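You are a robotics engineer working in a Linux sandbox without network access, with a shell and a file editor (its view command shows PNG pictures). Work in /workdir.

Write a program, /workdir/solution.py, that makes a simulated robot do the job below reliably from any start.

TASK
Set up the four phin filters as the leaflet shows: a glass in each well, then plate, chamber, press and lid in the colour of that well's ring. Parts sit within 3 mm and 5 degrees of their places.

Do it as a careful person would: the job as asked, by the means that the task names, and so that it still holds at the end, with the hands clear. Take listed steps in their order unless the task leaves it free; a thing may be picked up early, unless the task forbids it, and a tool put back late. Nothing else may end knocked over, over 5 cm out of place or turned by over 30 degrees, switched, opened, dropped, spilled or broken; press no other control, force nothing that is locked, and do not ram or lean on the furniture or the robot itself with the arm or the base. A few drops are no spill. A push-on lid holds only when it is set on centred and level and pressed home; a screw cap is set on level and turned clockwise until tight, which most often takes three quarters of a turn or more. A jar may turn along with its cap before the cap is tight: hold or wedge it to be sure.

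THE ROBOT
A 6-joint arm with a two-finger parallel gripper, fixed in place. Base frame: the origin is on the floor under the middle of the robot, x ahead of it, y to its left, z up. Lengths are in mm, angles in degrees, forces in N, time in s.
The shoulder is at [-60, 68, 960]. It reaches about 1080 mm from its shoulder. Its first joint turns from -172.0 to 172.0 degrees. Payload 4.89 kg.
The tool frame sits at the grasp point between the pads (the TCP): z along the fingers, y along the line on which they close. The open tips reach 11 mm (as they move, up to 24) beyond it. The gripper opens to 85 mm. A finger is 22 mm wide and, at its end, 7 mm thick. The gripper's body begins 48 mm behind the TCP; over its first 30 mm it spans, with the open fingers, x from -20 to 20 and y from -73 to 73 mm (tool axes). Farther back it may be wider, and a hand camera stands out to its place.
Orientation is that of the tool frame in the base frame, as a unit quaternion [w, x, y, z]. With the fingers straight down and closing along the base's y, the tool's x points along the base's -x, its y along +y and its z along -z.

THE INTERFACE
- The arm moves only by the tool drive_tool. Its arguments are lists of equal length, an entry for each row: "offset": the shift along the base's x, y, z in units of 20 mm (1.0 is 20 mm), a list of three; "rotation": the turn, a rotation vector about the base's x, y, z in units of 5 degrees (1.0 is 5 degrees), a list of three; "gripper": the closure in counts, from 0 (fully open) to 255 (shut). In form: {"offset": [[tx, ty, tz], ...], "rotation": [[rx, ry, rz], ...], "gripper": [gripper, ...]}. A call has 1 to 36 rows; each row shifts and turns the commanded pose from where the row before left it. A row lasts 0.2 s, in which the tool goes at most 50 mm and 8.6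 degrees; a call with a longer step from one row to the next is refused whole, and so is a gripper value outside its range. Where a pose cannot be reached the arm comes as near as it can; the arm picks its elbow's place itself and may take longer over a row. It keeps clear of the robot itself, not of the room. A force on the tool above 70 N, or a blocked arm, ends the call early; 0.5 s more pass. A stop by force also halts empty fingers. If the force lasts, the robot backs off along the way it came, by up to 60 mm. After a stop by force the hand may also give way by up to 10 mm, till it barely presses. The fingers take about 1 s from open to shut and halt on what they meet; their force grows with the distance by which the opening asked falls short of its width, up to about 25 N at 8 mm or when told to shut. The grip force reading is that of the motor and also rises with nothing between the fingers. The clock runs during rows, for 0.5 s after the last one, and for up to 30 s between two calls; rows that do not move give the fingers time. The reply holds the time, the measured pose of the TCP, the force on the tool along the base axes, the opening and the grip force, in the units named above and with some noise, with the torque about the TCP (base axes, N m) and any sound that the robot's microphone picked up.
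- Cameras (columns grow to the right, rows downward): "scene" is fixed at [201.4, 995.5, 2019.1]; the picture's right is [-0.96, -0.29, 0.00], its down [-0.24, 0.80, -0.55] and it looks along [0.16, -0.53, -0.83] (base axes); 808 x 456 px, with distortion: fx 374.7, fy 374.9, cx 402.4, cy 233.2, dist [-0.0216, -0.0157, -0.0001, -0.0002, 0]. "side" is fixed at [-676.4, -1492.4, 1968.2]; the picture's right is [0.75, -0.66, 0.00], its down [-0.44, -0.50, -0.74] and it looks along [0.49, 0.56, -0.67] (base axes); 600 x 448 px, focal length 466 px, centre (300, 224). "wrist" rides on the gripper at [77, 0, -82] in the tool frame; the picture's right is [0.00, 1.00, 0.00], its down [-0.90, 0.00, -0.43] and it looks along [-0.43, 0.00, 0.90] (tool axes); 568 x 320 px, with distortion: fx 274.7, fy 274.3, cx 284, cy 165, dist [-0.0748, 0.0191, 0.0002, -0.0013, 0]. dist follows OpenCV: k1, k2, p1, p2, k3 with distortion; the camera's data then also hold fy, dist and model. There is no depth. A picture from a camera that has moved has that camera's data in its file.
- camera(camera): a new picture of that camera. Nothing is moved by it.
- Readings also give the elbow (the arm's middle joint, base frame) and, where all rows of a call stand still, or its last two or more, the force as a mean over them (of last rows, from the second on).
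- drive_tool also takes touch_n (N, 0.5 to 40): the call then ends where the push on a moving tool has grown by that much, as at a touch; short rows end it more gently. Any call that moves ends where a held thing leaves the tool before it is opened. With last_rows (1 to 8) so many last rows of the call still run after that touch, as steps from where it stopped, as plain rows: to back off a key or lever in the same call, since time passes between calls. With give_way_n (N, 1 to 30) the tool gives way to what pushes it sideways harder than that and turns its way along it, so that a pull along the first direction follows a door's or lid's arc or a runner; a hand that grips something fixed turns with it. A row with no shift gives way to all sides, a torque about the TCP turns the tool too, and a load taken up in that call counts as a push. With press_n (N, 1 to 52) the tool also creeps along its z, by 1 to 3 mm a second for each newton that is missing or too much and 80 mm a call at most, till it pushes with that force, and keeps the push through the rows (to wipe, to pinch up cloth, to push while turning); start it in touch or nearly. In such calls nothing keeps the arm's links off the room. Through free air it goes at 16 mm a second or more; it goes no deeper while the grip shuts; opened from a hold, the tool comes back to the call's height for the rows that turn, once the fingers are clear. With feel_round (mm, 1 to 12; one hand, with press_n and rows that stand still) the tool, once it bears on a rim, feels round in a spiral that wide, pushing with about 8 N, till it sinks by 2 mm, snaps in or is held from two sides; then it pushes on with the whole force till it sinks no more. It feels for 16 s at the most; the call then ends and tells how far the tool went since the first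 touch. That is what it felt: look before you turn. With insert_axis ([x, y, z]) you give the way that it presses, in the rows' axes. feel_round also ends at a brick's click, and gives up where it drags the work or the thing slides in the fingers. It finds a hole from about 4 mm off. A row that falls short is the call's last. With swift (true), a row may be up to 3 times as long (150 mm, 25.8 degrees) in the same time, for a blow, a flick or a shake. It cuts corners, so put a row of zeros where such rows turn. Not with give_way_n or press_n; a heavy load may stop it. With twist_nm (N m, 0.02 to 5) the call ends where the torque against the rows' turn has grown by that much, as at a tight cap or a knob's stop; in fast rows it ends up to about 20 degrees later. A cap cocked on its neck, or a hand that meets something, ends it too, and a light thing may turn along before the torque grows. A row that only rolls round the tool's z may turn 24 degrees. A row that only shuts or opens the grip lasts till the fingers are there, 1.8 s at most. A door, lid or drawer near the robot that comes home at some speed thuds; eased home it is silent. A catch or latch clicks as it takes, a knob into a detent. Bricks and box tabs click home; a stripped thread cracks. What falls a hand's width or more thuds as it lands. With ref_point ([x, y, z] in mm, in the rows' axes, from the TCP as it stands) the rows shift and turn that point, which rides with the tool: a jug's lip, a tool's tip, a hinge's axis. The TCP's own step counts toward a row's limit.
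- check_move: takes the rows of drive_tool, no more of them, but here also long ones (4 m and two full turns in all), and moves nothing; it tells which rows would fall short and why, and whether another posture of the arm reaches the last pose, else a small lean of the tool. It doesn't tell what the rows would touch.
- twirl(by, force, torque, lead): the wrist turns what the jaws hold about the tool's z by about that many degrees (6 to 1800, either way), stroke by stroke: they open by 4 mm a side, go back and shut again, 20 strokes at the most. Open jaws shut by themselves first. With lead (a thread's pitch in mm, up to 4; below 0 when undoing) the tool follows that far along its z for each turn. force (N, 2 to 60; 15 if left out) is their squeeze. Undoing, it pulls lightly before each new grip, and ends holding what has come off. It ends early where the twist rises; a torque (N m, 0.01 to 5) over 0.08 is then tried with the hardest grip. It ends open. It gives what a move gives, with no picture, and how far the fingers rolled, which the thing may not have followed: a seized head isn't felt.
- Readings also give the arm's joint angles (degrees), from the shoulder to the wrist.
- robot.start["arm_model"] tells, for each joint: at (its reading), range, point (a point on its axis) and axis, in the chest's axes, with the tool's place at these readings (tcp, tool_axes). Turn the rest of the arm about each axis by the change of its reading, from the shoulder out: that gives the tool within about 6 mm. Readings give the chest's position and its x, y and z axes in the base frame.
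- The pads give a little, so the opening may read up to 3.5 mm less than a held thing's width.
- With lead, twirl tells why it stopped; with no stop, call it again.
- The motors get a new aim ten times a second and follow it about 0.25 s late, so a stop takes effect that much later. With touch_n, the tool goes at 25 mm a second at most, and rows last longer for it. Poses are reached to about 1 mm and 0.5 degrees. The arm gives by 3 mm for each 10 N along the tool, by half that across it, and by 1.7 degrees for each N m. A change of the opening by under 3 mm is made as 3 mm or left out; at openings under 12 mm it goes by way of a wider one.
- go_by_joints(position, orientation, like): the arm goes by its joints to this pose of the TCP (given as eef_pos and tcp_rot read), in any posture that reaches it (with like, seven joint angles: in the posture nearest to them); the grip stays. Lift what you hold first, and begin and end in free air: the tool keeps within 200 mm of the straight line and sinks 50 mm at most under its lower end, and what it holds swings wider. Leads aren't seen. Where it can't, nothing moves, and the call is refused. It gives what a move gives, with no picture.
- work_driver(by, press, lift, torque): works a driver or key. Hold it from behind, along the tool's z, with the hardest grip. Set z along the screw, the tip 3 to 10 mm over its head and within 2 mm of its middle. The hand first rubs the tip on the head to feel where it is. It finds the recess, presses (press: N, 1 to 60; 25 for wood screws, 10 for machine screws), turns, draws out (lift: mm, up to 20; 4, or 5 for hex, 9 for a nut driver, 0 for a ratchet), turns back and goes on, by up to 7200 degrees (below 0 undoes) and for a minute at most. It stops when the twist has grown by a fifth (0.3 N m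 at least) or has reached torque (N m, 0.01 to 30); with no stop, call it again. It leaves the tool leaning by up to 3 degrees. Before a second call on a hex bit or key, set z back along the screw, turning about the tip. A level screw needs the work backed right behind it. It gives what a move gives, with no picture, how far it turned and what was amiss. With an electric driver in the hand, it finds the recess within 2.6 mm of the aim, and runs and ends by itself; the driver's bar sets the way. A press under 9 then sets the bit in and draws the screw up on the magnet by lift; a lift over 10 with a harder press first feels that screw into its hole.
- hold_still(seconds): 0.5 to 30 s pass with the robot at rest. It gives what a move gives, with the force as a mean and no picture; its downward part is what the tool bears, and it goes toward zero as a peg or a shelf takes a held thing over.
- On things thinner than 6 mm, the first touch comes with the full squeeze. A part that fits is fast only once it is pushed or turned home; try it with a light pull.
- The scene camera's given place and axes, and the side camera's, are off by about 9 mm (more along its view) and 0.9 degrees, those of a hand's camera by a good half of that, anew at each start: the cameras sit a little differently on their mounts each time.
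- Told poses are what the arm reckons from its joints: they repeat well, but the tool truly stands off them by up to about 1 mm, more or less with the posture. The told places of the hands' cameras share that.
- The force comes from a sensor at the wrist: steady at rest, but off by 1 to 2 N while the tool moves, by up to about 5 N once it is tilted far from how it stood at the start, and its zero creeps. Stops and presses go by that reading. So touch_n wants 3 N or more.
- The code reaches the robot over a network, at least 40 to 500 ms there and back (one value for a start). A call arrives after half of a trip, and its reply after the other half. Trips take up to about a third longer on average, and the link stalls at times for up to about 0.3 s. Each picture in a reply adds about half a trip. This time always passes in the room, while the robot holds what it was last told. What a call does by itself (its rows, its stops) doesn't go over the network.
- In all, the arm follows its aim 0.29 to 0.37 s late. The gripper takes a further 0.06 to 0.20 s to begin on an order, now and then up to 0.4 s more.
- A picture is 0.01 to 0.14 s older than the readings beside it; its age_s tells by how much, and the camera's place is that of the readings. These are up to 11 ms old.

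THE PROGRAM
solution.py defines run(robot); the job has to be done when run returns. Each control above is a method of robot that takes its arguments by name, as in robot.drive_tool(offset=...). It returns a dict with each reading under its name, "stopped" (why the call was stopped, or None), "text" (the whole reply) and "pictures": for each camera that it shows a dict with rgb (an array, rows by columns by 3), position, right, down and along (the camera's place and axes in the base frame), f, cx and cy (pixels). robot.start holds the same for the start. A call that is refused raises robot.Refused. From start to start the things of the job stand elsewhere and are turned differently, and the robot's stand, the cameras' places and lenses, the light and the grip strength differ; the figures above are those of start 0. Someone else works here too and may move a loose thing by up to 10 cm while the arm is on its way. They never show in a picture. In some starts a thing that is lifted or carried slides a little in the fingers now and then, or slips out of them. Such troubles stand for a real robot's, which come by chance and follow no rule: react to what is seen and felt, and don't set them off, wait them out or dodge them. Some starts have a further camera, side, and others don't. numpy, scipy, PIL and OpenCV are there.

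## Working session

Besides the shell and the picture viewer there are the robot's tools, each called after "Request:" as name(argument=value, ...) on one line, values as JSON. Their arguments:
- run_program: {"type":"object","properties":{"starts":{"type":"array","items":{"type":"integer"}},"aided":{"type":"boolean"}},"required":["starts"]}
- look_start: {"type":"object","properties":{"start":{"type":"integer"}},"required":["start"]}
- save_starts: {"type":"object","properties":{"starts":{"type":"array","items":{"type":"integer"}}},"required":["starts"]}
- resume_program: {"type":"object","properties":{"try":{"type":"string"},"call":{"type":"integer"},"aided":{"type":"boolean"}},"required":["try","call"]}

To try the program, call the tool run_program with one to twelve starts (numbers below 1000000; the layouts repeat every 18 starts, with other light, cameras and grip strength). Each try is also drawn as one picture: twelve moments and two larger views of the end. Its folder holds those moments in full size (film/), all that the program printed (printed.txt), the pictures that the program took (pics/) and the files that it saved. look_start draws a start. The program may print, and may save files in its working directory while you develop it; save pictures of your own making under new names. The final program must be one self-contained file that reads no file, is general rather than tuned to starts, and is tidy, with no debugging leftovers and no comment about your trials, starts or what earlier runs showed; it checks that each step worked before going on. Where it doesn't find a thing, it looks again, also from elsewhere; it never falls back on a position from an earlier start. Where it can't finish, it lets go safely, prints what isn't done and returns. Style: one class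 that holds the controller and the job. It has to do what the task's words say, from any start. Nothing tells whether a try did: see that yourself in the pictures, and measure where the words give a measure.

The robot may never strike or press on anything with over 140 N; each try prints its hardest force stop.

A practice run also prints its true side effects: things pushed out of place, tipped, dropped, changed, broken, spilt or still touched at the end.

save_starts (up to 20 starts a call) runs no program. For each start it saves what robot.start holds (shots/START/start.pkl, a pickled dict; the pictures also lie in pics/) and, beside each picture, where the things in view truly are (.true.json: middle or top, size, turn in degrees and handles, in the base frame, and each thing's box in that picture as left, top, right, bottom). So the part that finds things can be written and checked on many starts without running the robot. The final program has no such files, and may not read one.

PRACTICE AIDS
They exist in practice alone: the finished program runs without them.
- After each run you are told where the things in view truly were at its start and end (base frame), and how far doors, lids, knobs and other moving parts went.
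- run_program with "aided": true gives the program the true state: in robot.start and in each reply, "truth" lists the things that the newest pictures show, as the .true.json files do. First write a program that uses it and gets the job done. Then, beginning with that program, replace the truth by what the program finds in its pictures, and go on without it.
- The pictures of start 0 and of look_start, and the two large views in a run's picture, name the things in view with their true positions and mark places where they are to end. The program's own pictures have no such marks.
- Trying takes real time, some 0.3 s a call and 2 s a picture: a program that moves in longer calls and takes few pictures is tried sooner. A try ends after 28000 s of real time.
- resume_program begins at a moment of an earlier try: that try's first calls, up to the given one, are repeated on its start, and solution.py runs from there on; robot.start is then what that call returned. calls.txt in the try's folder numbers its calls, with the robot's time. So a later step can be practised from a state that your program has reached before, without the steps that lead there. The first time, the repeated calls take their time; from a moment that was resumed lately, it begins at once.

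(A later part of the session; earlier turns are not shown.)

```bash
        stands = ((0, -10, 0), (70, 8, 0), (140, 22, 0), (-70, 8, 0), (-150, 22, 0), (-30, 12, -130), (-30, 12, 130))
        sightings = []
        for number, (turn, pitch, aside) in enumerate(stands):
            self.move(self.viewpoint(self.middle + (0, aside, 0), 235, azimuth(self.middle) + turn, pitch, above=4))
            view = self.look()
            for colour, foot in self.rings_in(view, self.middle[2], self.middle, 120).items():
                sightings.append((number, COLOURS.index(colour), view.tcp, view.axes, (foot - view.eye) @ view.cam))
        self.require(len(sightings) >= 18, "the rings were seen too seldom")
        stand, well, tcp, axes, seen = map(np.array, zip(*sightings))

        def unpack(x):
            """The mount, the wells, and how far the tool stood off its reading for each picture."""
            turn = self.told_turn * Rotation.from_rotvec(x[3:6], degrees=True)
            return x[:3], turn.as_matrix(), np.c_[x[7:15].reshape(4, 2), np.full(4, x[6])], x[15:].reshape(-1, 3)

        def misses(x):
            place, turn, wells, slips = unpack(x)
            miss = (np.einsum("ni,nij->nj", wells[well] - tcp - slips[stand], axes) - place) @ turn - seen
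            depth = (miss * unit(seen)).sum(1, keepdims=True)
            return np.r_[(miss - depth * unit(seen)).ravel() / 0.12, depth.ravel(), x[15:] / 0.4, x[3:6] / 0.5]

        corners = np.ravel([self.wells[c][:2] for c in COLOURS])
        guess = np.r_[MOUNT, 0, 0, 0, self.middle[2], corners, np.zeros(3 * len(stands))]
        place, turn, wells, slips = unpack(least_squares(misses, guess, loss="soft_l1", f_scale=1.5).x)
        self.require(abs(slips).max() < 1.5, "the sightings of the rings disagree")
        self.mount, self.wells = (place, turn), dict(zip(COLOURS, wells))

    def follow_carrier(self):
        """Moves the wells along if the carrier is seen to stand elsewhere."""
        view, found = self.look_from(self.viewpoint(self.middle, 340, azimuth(self.middle), 20)), {}
        for colour, layer in self.layers.items():
            kind = {"glass": "ring", "press": "chamber"}.get(LAYERS[layer], LAYERS[layer])
            for part in find_upright(view, kind, self.middle[2] + GRIPS[kind].seat, self.middle, 200):
                if part.colour == colour:
                    found[colour] = complex(*part.foot[:2])
        if len(found) < 3:
            return
        old, new = np.array([(complex(*self.wells[c][:2]), found[c]) for c in found]).T
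        turn = np.exp(1j * np.angle(np.vdot(old - old.mean(), new - new.mean())))
        shift = new.mean() - turn * old.mean()
        if abs(new - old).max() > 3 and abs(turn * old + shift - new).max() < 2:
            for well in self.wells.values():
                moved = turn * complex(*well[:2]) + shift
                well[:2] = moved.real, moved.imag

    # ----- the stacks

    def seat_of(self, colour, kind):
        return self.wells[colour] + GRIPS[kind].seat * UP

    def stacked(self):
        return [Record(kind=kind, colour=None if kind == "glass" else c, foot=self.seat_of(c, kind), axis=UP)
                for c in COLOURS for kind in LAYERS[:self.layers[c] + 1]]

    def covered(self, colour):
        """Whether a loose part lies over a well."""
        return any(apart(points_on(part), self.wells[colour]).min() < 40 for part in self.loose)

    def see_layer(self, view, colour, layer):
        """The part of a layer as a view shows it in a well; None unless it sits there properly."""
        kind = LAYERS[layer]
        seat = self.seat_of(colour, kind)
        if kind == "press":
            cover = (("chamber", self.seat_of(colour, "chamber")),)
            part = fit_part([view], kind, seat, doubt=(4, 4, 0.3, 0.5, 0.5), search=4, cover=cover)
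        else:
            part = fit_part([view], kind, seat, doubt=(4, 4, 1.5, 2, 2), search=5)
        part.colour = None if kind == "glass" else colour
        coloured = kind == "glass" or colour_shares(view, kind, part.foot, part.axis)[COLOURS.index(colour)] > 0.3
        seated = apart(part.foot, seat) < 5 and abs(part.foot[2] - seat[2]) < 2.5 and lean(part.axis) < 3.5
        return part if part.score > 0.55 and coloured and seated else None

    def over_well(self, colour, layer, yaw, pitch=0.0, roll=0.0):
        """The pose from which the camera sees a layer of a stack beside whatever is held."""
        kind = LAYERS[layer]
        return self.viewpoint(self.seat_of(colour, kind) + HEIGHT[kind] * UP, 205, yaw, pitch, roll, above=19)

    def check_layer(self, colour, layer):
        """Like see_layer, but goes to look, from up to three sides."""
        ahead = azimuth(self.wells[colour])
        for yaw, pitch in (self.pose[3:5].clip((-np.inf, 0), (np.inf, 25)), (ahead - 70, 0), (ahead + 70, 0)):
            part = self.see_layer(self.look_from(self.over_well(colour, layer, yaw, pitch)), colour, layer)
            if part:
                return part
        return None

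    def check_new_layer(self, colour):
        """Whether the next part sits in a well. It counts as done unless it is off centre and must be set again."""
        layer = self.layers[colour]
        part = self.check_layer(colour, layer + 1)
        if part:
            self.forget(part)
            if part.kind == "press" or apart(middle_of(part), self.wells[colour]) < 0.8 + 0.6 * self.tries[colour, layer]:
                self.layers[colour] += 1
            else:
                self.remember(part)
        return part is not None

    def check_stacks(self):
        """Takes back the top layer of each stack on which it isn't seen to sit."""
        for colour, layer in self.layers.items():
            if layer and not self.covered(colour) and not self.check_layer(colour, layer):
                self.layers[colour] -= 1
                self.last_place = self.wells[colour]

    # ----- the loose parts

    def kinds_left(self):
        return ORDER[min(self.layers.values()):]

    def forget(self, part):
        self.loose = [p for p in self.loose if np.linalg.norm(middle_of(p) - middle_of(part)) > 20]

    def remember(self, part):
        """Lists a part that was measured well; it is a stray unless it stands upright on a tray."""
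        self.forget(part)
        part.stray = lean(part.axis) > 3 or abs(part.foot[2] - self.tray) > 2
        part.trust, part.view = 1.5 if part.stray else 0.9, None
        self.loose.append(part)

    def wanted(self, kind, colour):
        """The loose parts that would do, the one to take first in front."""
        return sorted((p for p in self.loose if p.kind == kind and p.colour in (None, colour)), key=self.urgency)

    def urgency(self, part):
        """Strays go first, then the parts near the carrier, so that few are carried over others."""
        failures = sum(apart(foot, part.foot) < 10 for foot, _ in self.grasps)
        return apart(part.foot, self.middle) + 1000 * (failures // 2 - part.stray + (part.trust < 0.5))

    def scan(self, view):
        """Brings the list of loose parts up to date with a view."""
        for part in self.loose:
            again = fit_part([view], part.kind, part.foot, part.axis, doubt=(3, 3, 0.3, 0.3, 0.3))
            if again.share > 0.6 and apart(part.foot, view.eye) < 220:
                if again.score > (0.45 if part.stray else 0.55):
                    part.foot, part.view = again.foot, view
                else:
                    part.trust *= 0.5
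        around = on_level(view, view.centre - (0, 20), self.tray)
        for kind in self.kinds_left():
            for part in find_upright(view, kind, self.tray, around, min(view.eye[2] - self.tray, 260)):
                if apart(part.foot, list(self.wells.values())).min() > 70:
                    part.trust, part.view, part.stray = part.score * part.share ** 0.5, view, False
                    self.loose.append(part)
        kept = []
        for part in sorted(self.loose, key=lambda p: -p.trust):
            if part.trust > 0.25 and not any(overlap(view, part, other) for other in kept):
                kept.append(part)
        self.loose = kept

    def survey(self, done, wide=False):
        """Looks over the trays on both sides of the carrier, and if `wide` all round, until `done` holds."""
        stands = [(ahead, side * way, 0, 12) for way in (1, -1) for ahead, side in ((25, 200), (25, 370), (-90, 280))]
        stands += [(ahead, side, yaw, pitch) for ahead, yaw, pitch in ((-30, 35, 5), (-190, -25, 15))
                   for side in range(-480, 481, 160) if wide]
        for ahead, side, yaw, pitch in stands:
            if not done():
                self.scan(self.look_from(np.r_[self.middle + (ahead, side, 190), yaw, pitch, 0]))

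    def examine(self, place, kind, colour, turn):
        """Looks at a place from four sides for parts in any attitude. Returns doubtful places to look at again."""
        place, views = np.r_[place[:2], self.tray], []
        for side in (-150, -70, 10, 100):
            views.append(self.look_from(self.viewpoint(place + 30 * UP, 280, azimuth(place) + side + turn, 0)))
            self.scan(views[-1])
        known = self.stacked() + [p for p in self.loose if p.kind != kind and p.trust > 0.65]
        found = find_strays(views, kind, None if kind == "glass" else colour, place, known)
        for part in found:
            if part.score > 0.53:
                self.remember(part)
        return [middle_of(part) for part in found if 0.33 < part.score <= 0.53][:1]

    def search(self, kind, colour, count=1):
        """Looks for parts until enough are known: where the last one was, on the trays, then all over the table."""
        def done():
            parts = self.wanted(kind, colour)
            return len(parts) >= count or any(p.stray for p in parts)

        start = self.middle if self.last_place is None else self.last_place
        places = [self.middle + (ahead, side, 0) for ahead in (-130, 60) for side in range(-400, 401, 200)]
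        places = [start] + sorted(places, key=lambda place: apart(place, start))
        for number in range(16):
            if done() or not places:
                break
            self.rise()
            self.set_opening(85)
            places[:1] = self.examine(places[0], kind, colour, 12 * (number % 4)) [:number % 3 < 2]
            if number == 1:
                self.survey(done, wide=True)
        self.require(self.wanted(kind, colour), "it wasn't found")

    # ----- room for the hand

    def skyline(self, place):
        """The height at which anything passes safely over a place."""
        tops = [self.middle[2]] + [self.tray + HEIGHT[kind] for kind in self.kinds_left()]
        for part in self.stacked() + [p for p in self.loose if p.stray]:
            top = max(part.foot[2], part.foot[2] + HEIGHT[part.kind] * part.axis[2])
            top += RADIUS[part.kind] * np.hypot(*part.axis[:2])
            tops.append(top - 0.7 * max(apart(place, part.foot) - 130, 0))
        ahead, aside = place[:2] - self.leaflet[:2]
        tops.append(self.leaflet[2] + min(3 * (ahead + 60), 280, 3 * (350 - abs(aside))))
        return max(tops) + 22

    def obstacles(self, but=None):
        """Points on the parts, the carrier and the leaflet."""
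        x, y = (self.wells["red"] - self.middle)[:2]
        top = np.mgrid[-0.5:0.5:15j, -0.5:0.5:15j, 0:1].reshape(3, -1).T * CARRIER_SIDE
        carrier = self.middle + Rotation.from_euler("z", np.arctan2(y, x) + np.pi / 4).apply(top)
        leaflet = self.leaflet + [(0.35 * z, aside, z) for z in range(0, 271, 30) for aside in range(-220, 221, 20)]
        return np.vstack([carrier, leaflet] + [points_on(p) for p in self.loose + self.stacked() if p is not but])

    def choose(self, options, opening, points):
        """Of some (cost, pose) pairs, the cheapest pose that is in reach and leaves room round the hand."""
        best, least = None, np.inf
        for cost, pose in sorted(options, key=lambda option: option[0]):
            if cost < least and min(*spare_reach(pose), *spare_reach(backed(pose, 70))) > 0:
                gap = clearance(pose, opening, points[apart(points, pose) < 400])
                cost += 0.15 * max(14 - gap, 0) ** 2
                if gap > 1 and cost < least:
                    best, least = pose, cost
        self.require(best is not None, "there is no room for the hand")
        return best

    # ----- gripping

    @staticmethod
    def grip_width(part):
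        return GRIPS[part.kind].girth if toppled(part) else GRIPS[part.kind].width

    def grasp_pose(self, part, angles):
        """The pose, at given angles, in which the closed fingers hold a part."""
        pose, width = np.r_[0, 0, 0, angles], self.grip_width(part)
        along = turn_of(pose).apply(UP)
        if toppled(part):
            tips = part.foot + WAIST[part.kind] * part.axis + 8 * along
        else:
            slant = along - part.axis * (along @ part.axis)
            tip = GRIPS[part.kind].tip - (3 if part.kind == "press" and np.linalg.norm(slant) > 0.1 else 0)
            tips = part.foot + part.axis * (tip + 11 * np.linalg.norm(slant)) + 12 * slant
        return shifted(pose, tips - along * tip_reach(width))

    def plan_grasp(self, part):
        """The grasp that slants least against the part, or for a toppled one lets the hand right it best."""
        ahead, width, options = azimuth(part.foot), self.grip_width(part), []
        tried = [yaw for foot, yaw in self.grasps if apart(foot, part.foot) < 10]
        self.grasps.append((part.foot, np.inf))
        slants = range(-180, 180, 6) if toppled(part) else (0, -5, 5, -10, *range(10, 40, 3))
        ways = np.array(list(product(range(0, 360, 10), slants)))
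        tilt = Rotation.from_rotvec(unit(np.cross(UP, part.axis)) * lean(part.axis), degrees=True)
        turns = (tilt * Rotation.from_euler("ZY", ways, degrees=True)).as_euler("ZYX", degrees=True)
        for slant, (yaw, pitch, roll) in zip(ways[:, 1], turns):
            if abs(pitch) > 62 or abs(roll) > 20:
                continue
            yaw = (yaw - ahead + 195) % 360 - 195 + ahead
            pose = self.grasp_pose(part, (yaw, pitch, roll))
            if toppled(part):
                cost = abs(slant - np.clip(slant, *PITCH_RANGE)) + 0.1 * abs(pitch)
            else:
                cost = abs(slant) + 15 * (part.kind == "press" and abs(slant) > 6)
            cost += 0.03 * abs(yaw - ahead) + 0.5 * abs(roll) + 10 * sum(abs(yaw - y) < 25 for y in tried)
            if pose[2] - hang(pose, width) > self.tray - 4:
                options.append((cost, pose))
        grasp = self.choose(options, min(width + 17, 85), self.obstacles(part))
        self.grasps.pop()
        return grasp

    def fetch(self, kind, colour):
        """Goes to a part until it is seen from close by where it was expected, and picks it up."""
        for _ in range(6):
            self.search(kind, colour)
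            part = self.wanted(kind, colour)[0]
            self.last_place, opening = part.foot, min(self.grip_width(part) + 17, 85)
            grasp = self.plan_grasp(part)
            gap = clearance(grasp, opening, self.obstacles(part))
            self.set_opening(max(opening, 73))
            view = self.look_from(backed(grasp, 70))
            self.scan(view)
            seen = [p for p in self.wanted(kind, colour) if p.view is view and apart(p.foot, self.last_place) < 8]
            if not seen:
                self.forget(part)
            elif clearance(grasp, opening, self.obstacles(seen[0])) > min(gap - 3, 7):
                return self.pick(seen[0], self.grasp_pose(seen[0], grasp[3:]))
        raise RuntimeError("it wasn't seen twice in one place")

    def pick(self, part, grasp):
        """Comes down round a part, checks that it's between the fingers, grips it and lifts it."""
        width = self.grip_width(part)
        self.grasps.append((part.foot, grasp[3]))
        self.set_opening(min(width + 17, 85))
        self.approach(backed(grasp, 62))
        touched = not self.feel_to(grasp)
        self.require(not touched or np.linalg.norm(self.pose[:3] - grasp[:3]) < 4, "something was in the way")
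        doubt = (4, 4, 2, 2, 2) if part.stray else (4, 4, 0.2, 0.01, 0.01)
        seen = fit_part([self.look()], part.kind, part.foot, part.axis, doubt, search=5)
        there = seen.score > (0.35 if toppled(part) else 0.5) and apart(seen.foot, part.foot) < 6
        self.require(there, "it wasn't between the fingers")
        if apart(seen.foot, part.foot) > 1.5:
            self.feel_to(shifted(self.pose, (seen.foot - part.foot) * (1, 1, 0)))
        self.set_opening(0)
        if abs(self.opening - width) > 4:
            self.set_opening(min(width + 17, 85))
            raise RuntimeError("the fingers didn't close on it properly")
        back = turn_of(self.pose).inv()
        axis = back.apply(seen.axis)
        self.held = Record(kind=part.kind, colour=part.colour, width=self.opening, axis=unit(axis * (1, 0, 1)),
                           foot=back.apply(seen.foot - self.pose[:3]) * (1, 0, 1),
                           awkward=toppled(part) or part.kind == "press" and lean(-axis) > 6)
        self.forget(part)
        self.grasps = [(foot, yaw) for foot, yaw in self.grasps if apart(foot, part.foot) >= 10]
        if not part.stray:
            self.vacated.append(part.foot)
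        self.move(shifted(self.pose, 60 * (UP if toppled(part) else part.axis)), 15)

    def see_held(self, view):
        """Measures how the part lies in the fingers, where it may have slid or swung."""
        held, pivot = self.held, np.array([0, 0, tip_reach(self.opening) - 4])

        def fit(slide, swing, doubt, search):
            turn = Rotation.from_euler("y", swing, degrees=True)
            foot, axis = pivot + turn.apply(held.foot + slide * UP - pivot), turn.apply(held.axis)
            return fit_part([view], held.kind, view.tcp + view.axes @ foot, view.axes @ axis, doubt, search,
                            basis=view.axes)

        best, near = fit(0, 0, (0.4, 0.4, 0.1, 0.4, 0.4), 1), fit(0, 0, (4, 0.7, 4, 0.7, 5), 4)
        if near.score > best.score + 0.06:
            best = near
        if best.score < 0.62:
            far = max((fit(slide, swing, (4, 1.4, 4, 2.5, 5), 9) for slide in (0, 14, -12)
                       for swing in (0, 9, -9, 18, -18, 28, -28)), key=lambda part: part.score)
            if far.score > best.score + 0.08:
                best = far
        self.require(best.score > 0.5, "it wasn't seen in the fingers")
        held.foot, held.axis = (best.foot - view.tcp) @ view.axes, best.axis @ view.axes

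    # ----- setting down

    def upright_pose(self, foot, yaw):
        """The pose in which the held part stands as upright as the hand allows, its foot at a place."""
        x, y, z = DOWN.apply(self.held.axis)
        pitch, roll = np.clip(-np.degrees(np.arctan2(x, z)), *PITCH_RANGE), np.degrees(np.arctan2(y, np.hypot(x, z)))
        pose = np.array([0, 0, 0, yaw, pitch, roll])
        return shifted(pose, foot - turn_of(pose).apply(self.held.foot))

    def ways_to(self, foot):
        """(cost, pose) pairs for setting the held part at a place; the hand had best lean toward the robot."""
        poses = [self.upright_pose(foot, azimuth(foot) + turn) for turn in range(-170, 151, 10)]
        return [(0.05 * abs(p[3] - azimuth(foot)) if p[4] < 9 else 0.1 * apart(backed(p, 242), SHOULDER), p)
                for p in poses]

    def lower(self, goal):
        """Lowers the held part until it bears on something; how far it then is above the pose."""
        for _ in range(3):
            before = self.pose[2]
            self.feel_to(shifted(goal, -7 * UP), 3)
            if self.pose[2] < goal[2] + 1.5 or before - self.pose[2] < 1:
                break
        return self.pose[2] - goal[2]

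    def release(self):
        """Opens the fingers just enough and draws them straight up."""
        held, self.held = self.held, None
        self.last_place = self.pose[:3]
        self.set_opening(min(self.opening + (7 if held.awkward else GRIPS[held.kind].slack), 85))
        self.move(shifted(self.pose, 45 * UP), 8)

    def set_aside(self):
        """Stands the held part on a free place near the robot: on a tray, or in front of the carrier."""
        held, points = self.held, self.obstacles()
        spots = self.vacated + [self.middle + (-158, aside, -TABLE_DEPTH) for aside in (0, -55, 55)]
        spots = [s for s in spots if apart(s, SHOULDER) < 880 and apart(points, s).min() > RADIUS[held.kind] + 5]
        for _ in range(3):
            options = [(cost + 0.02 * apart(spot, self.pose) + 3 * (self.tray - spot[2]),
                        np.r_[pose[:2], spot[2] + hang(pose, self.opening, held), pose[3:]])
                       for spot in spots for cost, pose in self.ways_to(spot)]
            goal = self.choose(options, self.opening + 7, points)
            foot = goal[:3] + turn_of(goal).apply(held.foot)
            spot = min(spots, key=lambda s: apart(s, foot))
            spots = [s for s in spots if s is not spot]
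            if self.travel(goal) and self.lower(goal) < 22:
                self.release()
                return self.remember(Record(kind=held.kind, colour=held.colour, foot=spot, axis=UP))
        raise RuntimeError("no free place was found to set it down")

    def place(self, colour):
        """Sets the held part on the stack in a well, as near to the well's axis as what is below allows."""
        kind, layer = self.held.kind, self.layers[colour]
        seat, depth = self.seat_of(colour, kind), GRIPS[kind].entry - GRIPS[kind].seat
        self.require(not self.covered(colour), "something lies over its well")
        yaw = self.choose(self.ways_to(seat), self.opening + 7, self.obstacles())[3]
        for nudge in ((0, 0), (0, 0), (1, 0), (-1, 0), (0, 1), (0, -1)):
            view = self.look_from(self.over_well(colour, layer, *self.upright_pose(seat, yaw)[3:]))
            self.see_held(view)
            below = self.see_layer(view, colour, layer - (kind == "lid"))
            self.require(below, "what it goes on wasn't seen in its place")
            mouth = (below.foot + below.axis * HEIGHT[below.kind])[:2]
            aim = np.r_[mouth + (seat[:2] - mouth) / max(apart(seat, mouth) / 0.8, 1) + nudge, seat[2]]
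            self.approach(self.upright_pose(aim + (depth + 14) * UP, yaw))
            self.see_held(self.look())
            self.feel_to(self.upright_pose(aim + (depth + 7) * UP, yaw), 3)
            if self.lower(self.upright_pose(aim, yaw)) < min(depth / 2, 6):
                self.release()
                self.set_opening(73)
                return self.require(self.check_new_layer(colour), "it wasn't seen to sit in its place")
            self.move(self.upright_pose(aim + (depth + 14) * UP, yaw), 8)
        raise RuntimeError("it didn't go into its place")

    # ----- the job

    def prepare(self):
        self.find_carrier()
        self.calibrate()
        self.survey(lambda: False)

    def next_well(self):
        """The well to work on: one of the lowest stacks; None if nothing more can be done."""
        def rank(colour):
            parts = self.wanted(ORDER[self.layers[colour]], colour)
            if not parts:
                return self.layers[colour], 500
            return self.layers[colour], (self.urgency(parts[0]) - 0.5 * apart(parts[0].foot, self.wells[colour])
                                         + 200 * self.tries[colour, self.layers[colour]] * (not parts[0].stray))

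        return min((c for c, layer in self.layers.items() if layer < len(ORDER) and self.tries[c, layer] < TRIES),
                   key=rank, default=None)

    def install(self, colour):
        """Brings the next part to a well. One that can't go in as it is gripped is stood up and taken anew."""
        for _ in range(4):
            if self.held:
                self.set_aside()
            self.fetch(ORDER[self.layers[colour]], colour)
            if not self.held.awkward:
                return self.place(colour)
        raise RuntimeError("it couldn't be stood up")

    def recover(self, colour, layer):
        """Empties the hand and finds out where the carrier, the stacks and the part for a well now are."""
        if self.held:
            self.set_aside()
        self.rise()
        self.set_opening(85)
        self.follow_carrier()
        if self.layers[colour] == layer and not self.check_new_layer(colour):
            self.search(ORDER[layer], colour, 1 if layer else list(self.layers.values()).count(0))
        self.check_stacks()

    def build(self):
        while colour := self.next_well():
            layer = self.layers[colour]
            self.tries[colour, layer] += 1
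            if not self.attempt(self.install, colour):
                self.attempt(self.recover, colour, layer) or self.attempt(self.recover, colour, layer)

    def let_go(self):
        if not self.attempt(self.set_aside) and self.held:
            self.feel_to(np.r_[self.pose[:2], self.tray, self.pose[3:]])
            self.release()

    def run(self):
        if any(self.attempt(self.prepare) for _ in range(3)):
            while self.next_well():
                self.build()
                if self.held:
                    self.attempt(self.let_go)
                self.attempt(self.check_stacks)
            self.attempt(self.rise)
        for colour, layer in self.layers.items():
            if layer < len(ORDER):
                print(f"Not done: {', '.join(ORDER[layer:])} of the {colour} filter.")
        if self.kinds_left():
            print(f"The last trouble: {self.trouble}.")


def run(robot):
    PhinSetter(robot).run()
E
cat > debug.py <<'E'


# ---------------------------------------------------------------- development hooks
import pickle, time, traceback
np.set_printoptions(suppress=True, precision=1, linewidth=200)
_LOG, _PICS, _FITS = [], [], []
P = PhinSetter
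def _say(self, *a, loud=False):
    _LOG.append('%6.1f p%d ' % (self.state['time_s'], len(_PICS) - 1) + ' '.join(str(x) for x in a))
    if loud: print(_LOG[-1][:170])
def _truth(self, a):
    T = [np.array(t['centre']) - middle_of(a) for t in self.state.get('truth') or [] if a.kind in t['name']]
    T = [t for t in T if np.linalg.norm(t) < 25]
    return 'true %s' % T[0] if T else ''
def _name(p): return '%s-%s(%.0f,%.0f%s)%.2f' % ((p.colour or '')[:2], p.kind[:2], *p.foot[:2], ',%.0f,t%.0f' % (p.foot[2], lean(p.axis)) if getattr(p, 'stray', 1) else '', getattr(p, 'trust', getattr(p, 'score', 0)))
def _hook(f):
    name = f.__name__[1:]; old = getattr(P, name)
    setattr(P, name, lambda self, *a, **k: f(self, lambda *b: old(self, *(b or a), **k), *a))
_fit = fit_part
def fit_part(*a, **k):
    _FITS.append(_fit(*a, **k)); del _FITS[:-40]; return _FITS[-1]
_strays = find_strays
def find_strays(*a):
    r = _strays(*a); _LOG.append('   strays ' + ' '.join(_name(p) for p in r[:5])); return r
@_hook
def _look(self, go):
    v = go()
    _PICS.append(dict(jpg=cv2.imencode('.png', np.clip(v.rgb * v.white, 0, 255).round().astype(np.uint8))[1], white=v.white, tcp=v.tcp, axes=v.axes, opening=v.opening, focal=v.focal, centre=v.centre, dist=v.dist, mount=self.mount, wells={c: w.copy() for c, w in self.wells.items()}, layers=dict(self.layers), held=self.held and dict(vars(self.held)), t=self.state['time_s'], truth=self.state.get('truth')))
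    return v
@_hook
def _read(self, go, r):
    go(); s = r.get('stopped')
    if s and 'as much as was asked' not in s or 'out of reach' in r.get('text', ''):
        _say(self, 'STOP', (s or 'reach')[:60], self.pose, 'w', self.opening, 'F', r['force'], loud=True)
    for l in r.get('text', '').split('\n'):
        if 'heard' in l: _say(self, 'SOUND', l, loud=True)
@_hook
def _scan(self, go, v):
    t = time.process_time(); go()
    _say(self, 'scan %.1fs' % (time.process_time() - t), len(self.loose), ' '.join(_name(p) for p in self.loose if p.view is v))
@_hook
def _calibrate(self, go):
    go(); _say(self, 'cal', self.mount[0], self.wells)
@_hook
def _see_layer(self, go, v, colour, layer):
    r = go(); a = _FITS[-1]
    _say(self, 'layer', colour, a.kind, 'ok' if r else 'NO', 'd', middle_of(a) - HEIGHT[a.kind] / 2 * UP - self.seat_of(colour, a.kind), 'lean %.1f sc %.2f sh %.2f' % (lean(a.axis), a.score, a.share), _truth(self, a)); return r
@_hook
def _see_held(self, go, v):
    h = self.held; f, ax = h.foot, h.axis; del _FITS[:]
    try: go()
    finally: _say(self, 'held', h.colour, h.kind, h.foot, 'tilt', np.degrees(h.axis[:2]), 'sc %.2f %.2f %.2f' % (_FITS[0].score, _FITS[1].score, max(x.score for x in _FITS)), 'w', self.opening, 'moved %.1f %.1f' % (np.linalg.norm(h.foot - f), np.degrees(np.linalg.norm(h.axis - ax))), _truth(self, Record(kind=h.kind, foot=v.tcp + v.axes @ h.foot, axis=v.axes @ h.axis)))
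@_hook
def _pick(self, go, part, grasp):
    try: go()
    finally: a = _FITS[-1]; _say(self, 'at', _name(part), grasp[3:] - (azimuth(grasp), 0, 0), 'd', a.foot - part.foot, 'sc %.2f' % a.score, 'w', self.opening, 'gap %.0f' % clearance(grasp, min(self.grip_width(part) + 17, 85), self.obstacles(part)))
@_hook
def _lower(self, go, goal):
    r = go(); _say(self, 'lower miss %.1f' % r, 'side', (self.pose - goal)[:2], 'at', goal, 'w', self.opening); return r
@_hook
def _attempt(self, go, step, *a):
    def wrapped(*b):
        try: step(*b)
        except Exception as e:
            _say(self, 'TROUBLE', traceback.extract_tb(e.__traceback__)[-2].name, b, repr(e)[:110], loud=True); raise
    r = go(wrapped, *a); _say(self, '==', getattr(step, '__name__', ''), a, r, list(self.layers.values())); return r
@_hook
def _check_new_layer(self, go, colour):
    n = self.layers[colour]; r = go()
    if r and n == self.layers[colour]: _say(self, 'RESEAT', colour, ORDER[n], loud=True)
    return r
def run(robot):
    job = PhinSetter(robot); t0 = time.time()
    try: job.run()
    except Exception as e: print(traceback.format_exc()[-20 if "enough" in str(e) else -900:]); _LOG.append(traceback.format_exc())
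    print('layers', list(job.layers.values()), 'sim %.0f real %.0f pics %d' % (job.state['time_s'], time.time() - t0, len(_PICS)))
    open('log.txt', 'w').write('\n'.join(_LOG) + '\n'); pickle.dump(_PICS, open('views.pkl', 'wb'))
E
./build.sh && python3 -c "import solution" && python3 -m pyflakes main.py 2>&1 | head
cat > t20.py <<'E'
# see_layer: positives and the layer above as negatives
from t10 import *
import dv,re,main
res={}
for n,d in list(D.items())[::2]:
    b=bundle(d,lambda i:i<4); wells=dict(zip(COLOURS,b.w))
    dv._C.clear(); dv._C[n]=pickle.load(open('runs/'+n+'views.pkl','rb'))
    job=PhinSetter.__new__(PhinSetter); job.wells=wells
    for l in open('runs/'+n+'log.txt'):
        m=re.match(r'\s*[\d.]+ p(\d+) layer (\w+) (\w+) d',l)
        if not m: continue
        i,c,kind=int(m[1]),m[2],m[3]
        v=view(n,i); mount_camera(v,b.p,b.T); L=LAYERS.index(kind)
        if kind=='chamber' and v.d['layers'][c]==4: continue
        for dl in (0,1,-1):
            if not 0<L+dl<6 and dl: continue
            keep=[]; f0=main.fit_part
            main.fit_part=lambda *a,**k:(keep.append(f0(*a,**k)),keep[-1])[1]
            r=job.see_layer(v,c,L+dl); main.fit_part=f0
            res.setdefault((kind,dl),[]).append((r is not None,keep[-1].score))
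for k,x in res.items():
    x=np.array(x); print(k,len(x),'pass %.2f'%x[:,0].mean(),np.percentile(x[:,1],[0,10,50,90,100]))
E
python3 t20.py
```

```text
1288 solution.py
python3.13: No module named pyflakes
('ring', 0) 36 pass 1.00 [0.92 0.95 0.98 0.99 0.99]
('ring', 1) 36 pass 0.00 [0.32 0.32 0.33 0.34 0.35]
('glass', 0) 68 pass 1.00 [0.84 0.89 0.92 0.94 0.95]
('glass', 1) 68 pass 0.00 [0.31 0.33 0.37 0.4  0.44]
('plate', 0) 64 pass 0.98 [0.7  0.74 0.79 0.83 0.86]
('plate', 1) 64 pass 0.02 [0.26 0.39 0.65 0.7  0.73]
('plate', -1) 64 pass 0.88 [0.55 0.64 0.71 0.77 0.83]
('chamber', 0) 61 pass 1.00 [0.81 0.83 0.86 0.88 0.94]
('chamber', 1) 61 pass 0.00 [0.27 0.31 0.37 0.44 0.52]
('chamber', -1) 61 pass 0.00 [0.39 0.41 0.44 0.48 0.49]
('press', 0) 30 pass 0.93 [0.52 0.58 0.64 0.71 0.78]
('press', 1) 30 pass 0.10 [0.45 0.48 0.53 0.6  0.66]
('press', -1) 30 pass 1.00 [0.86 0.87 0.89 0.92 0.93]
('lid', 0) 30 pass 1.00 [0.81 0.86 0.9  0.94 0.95]
('lid', -1) 30 pass 0.00 [0.19 0.2  0.23 0.28 0.39]
```

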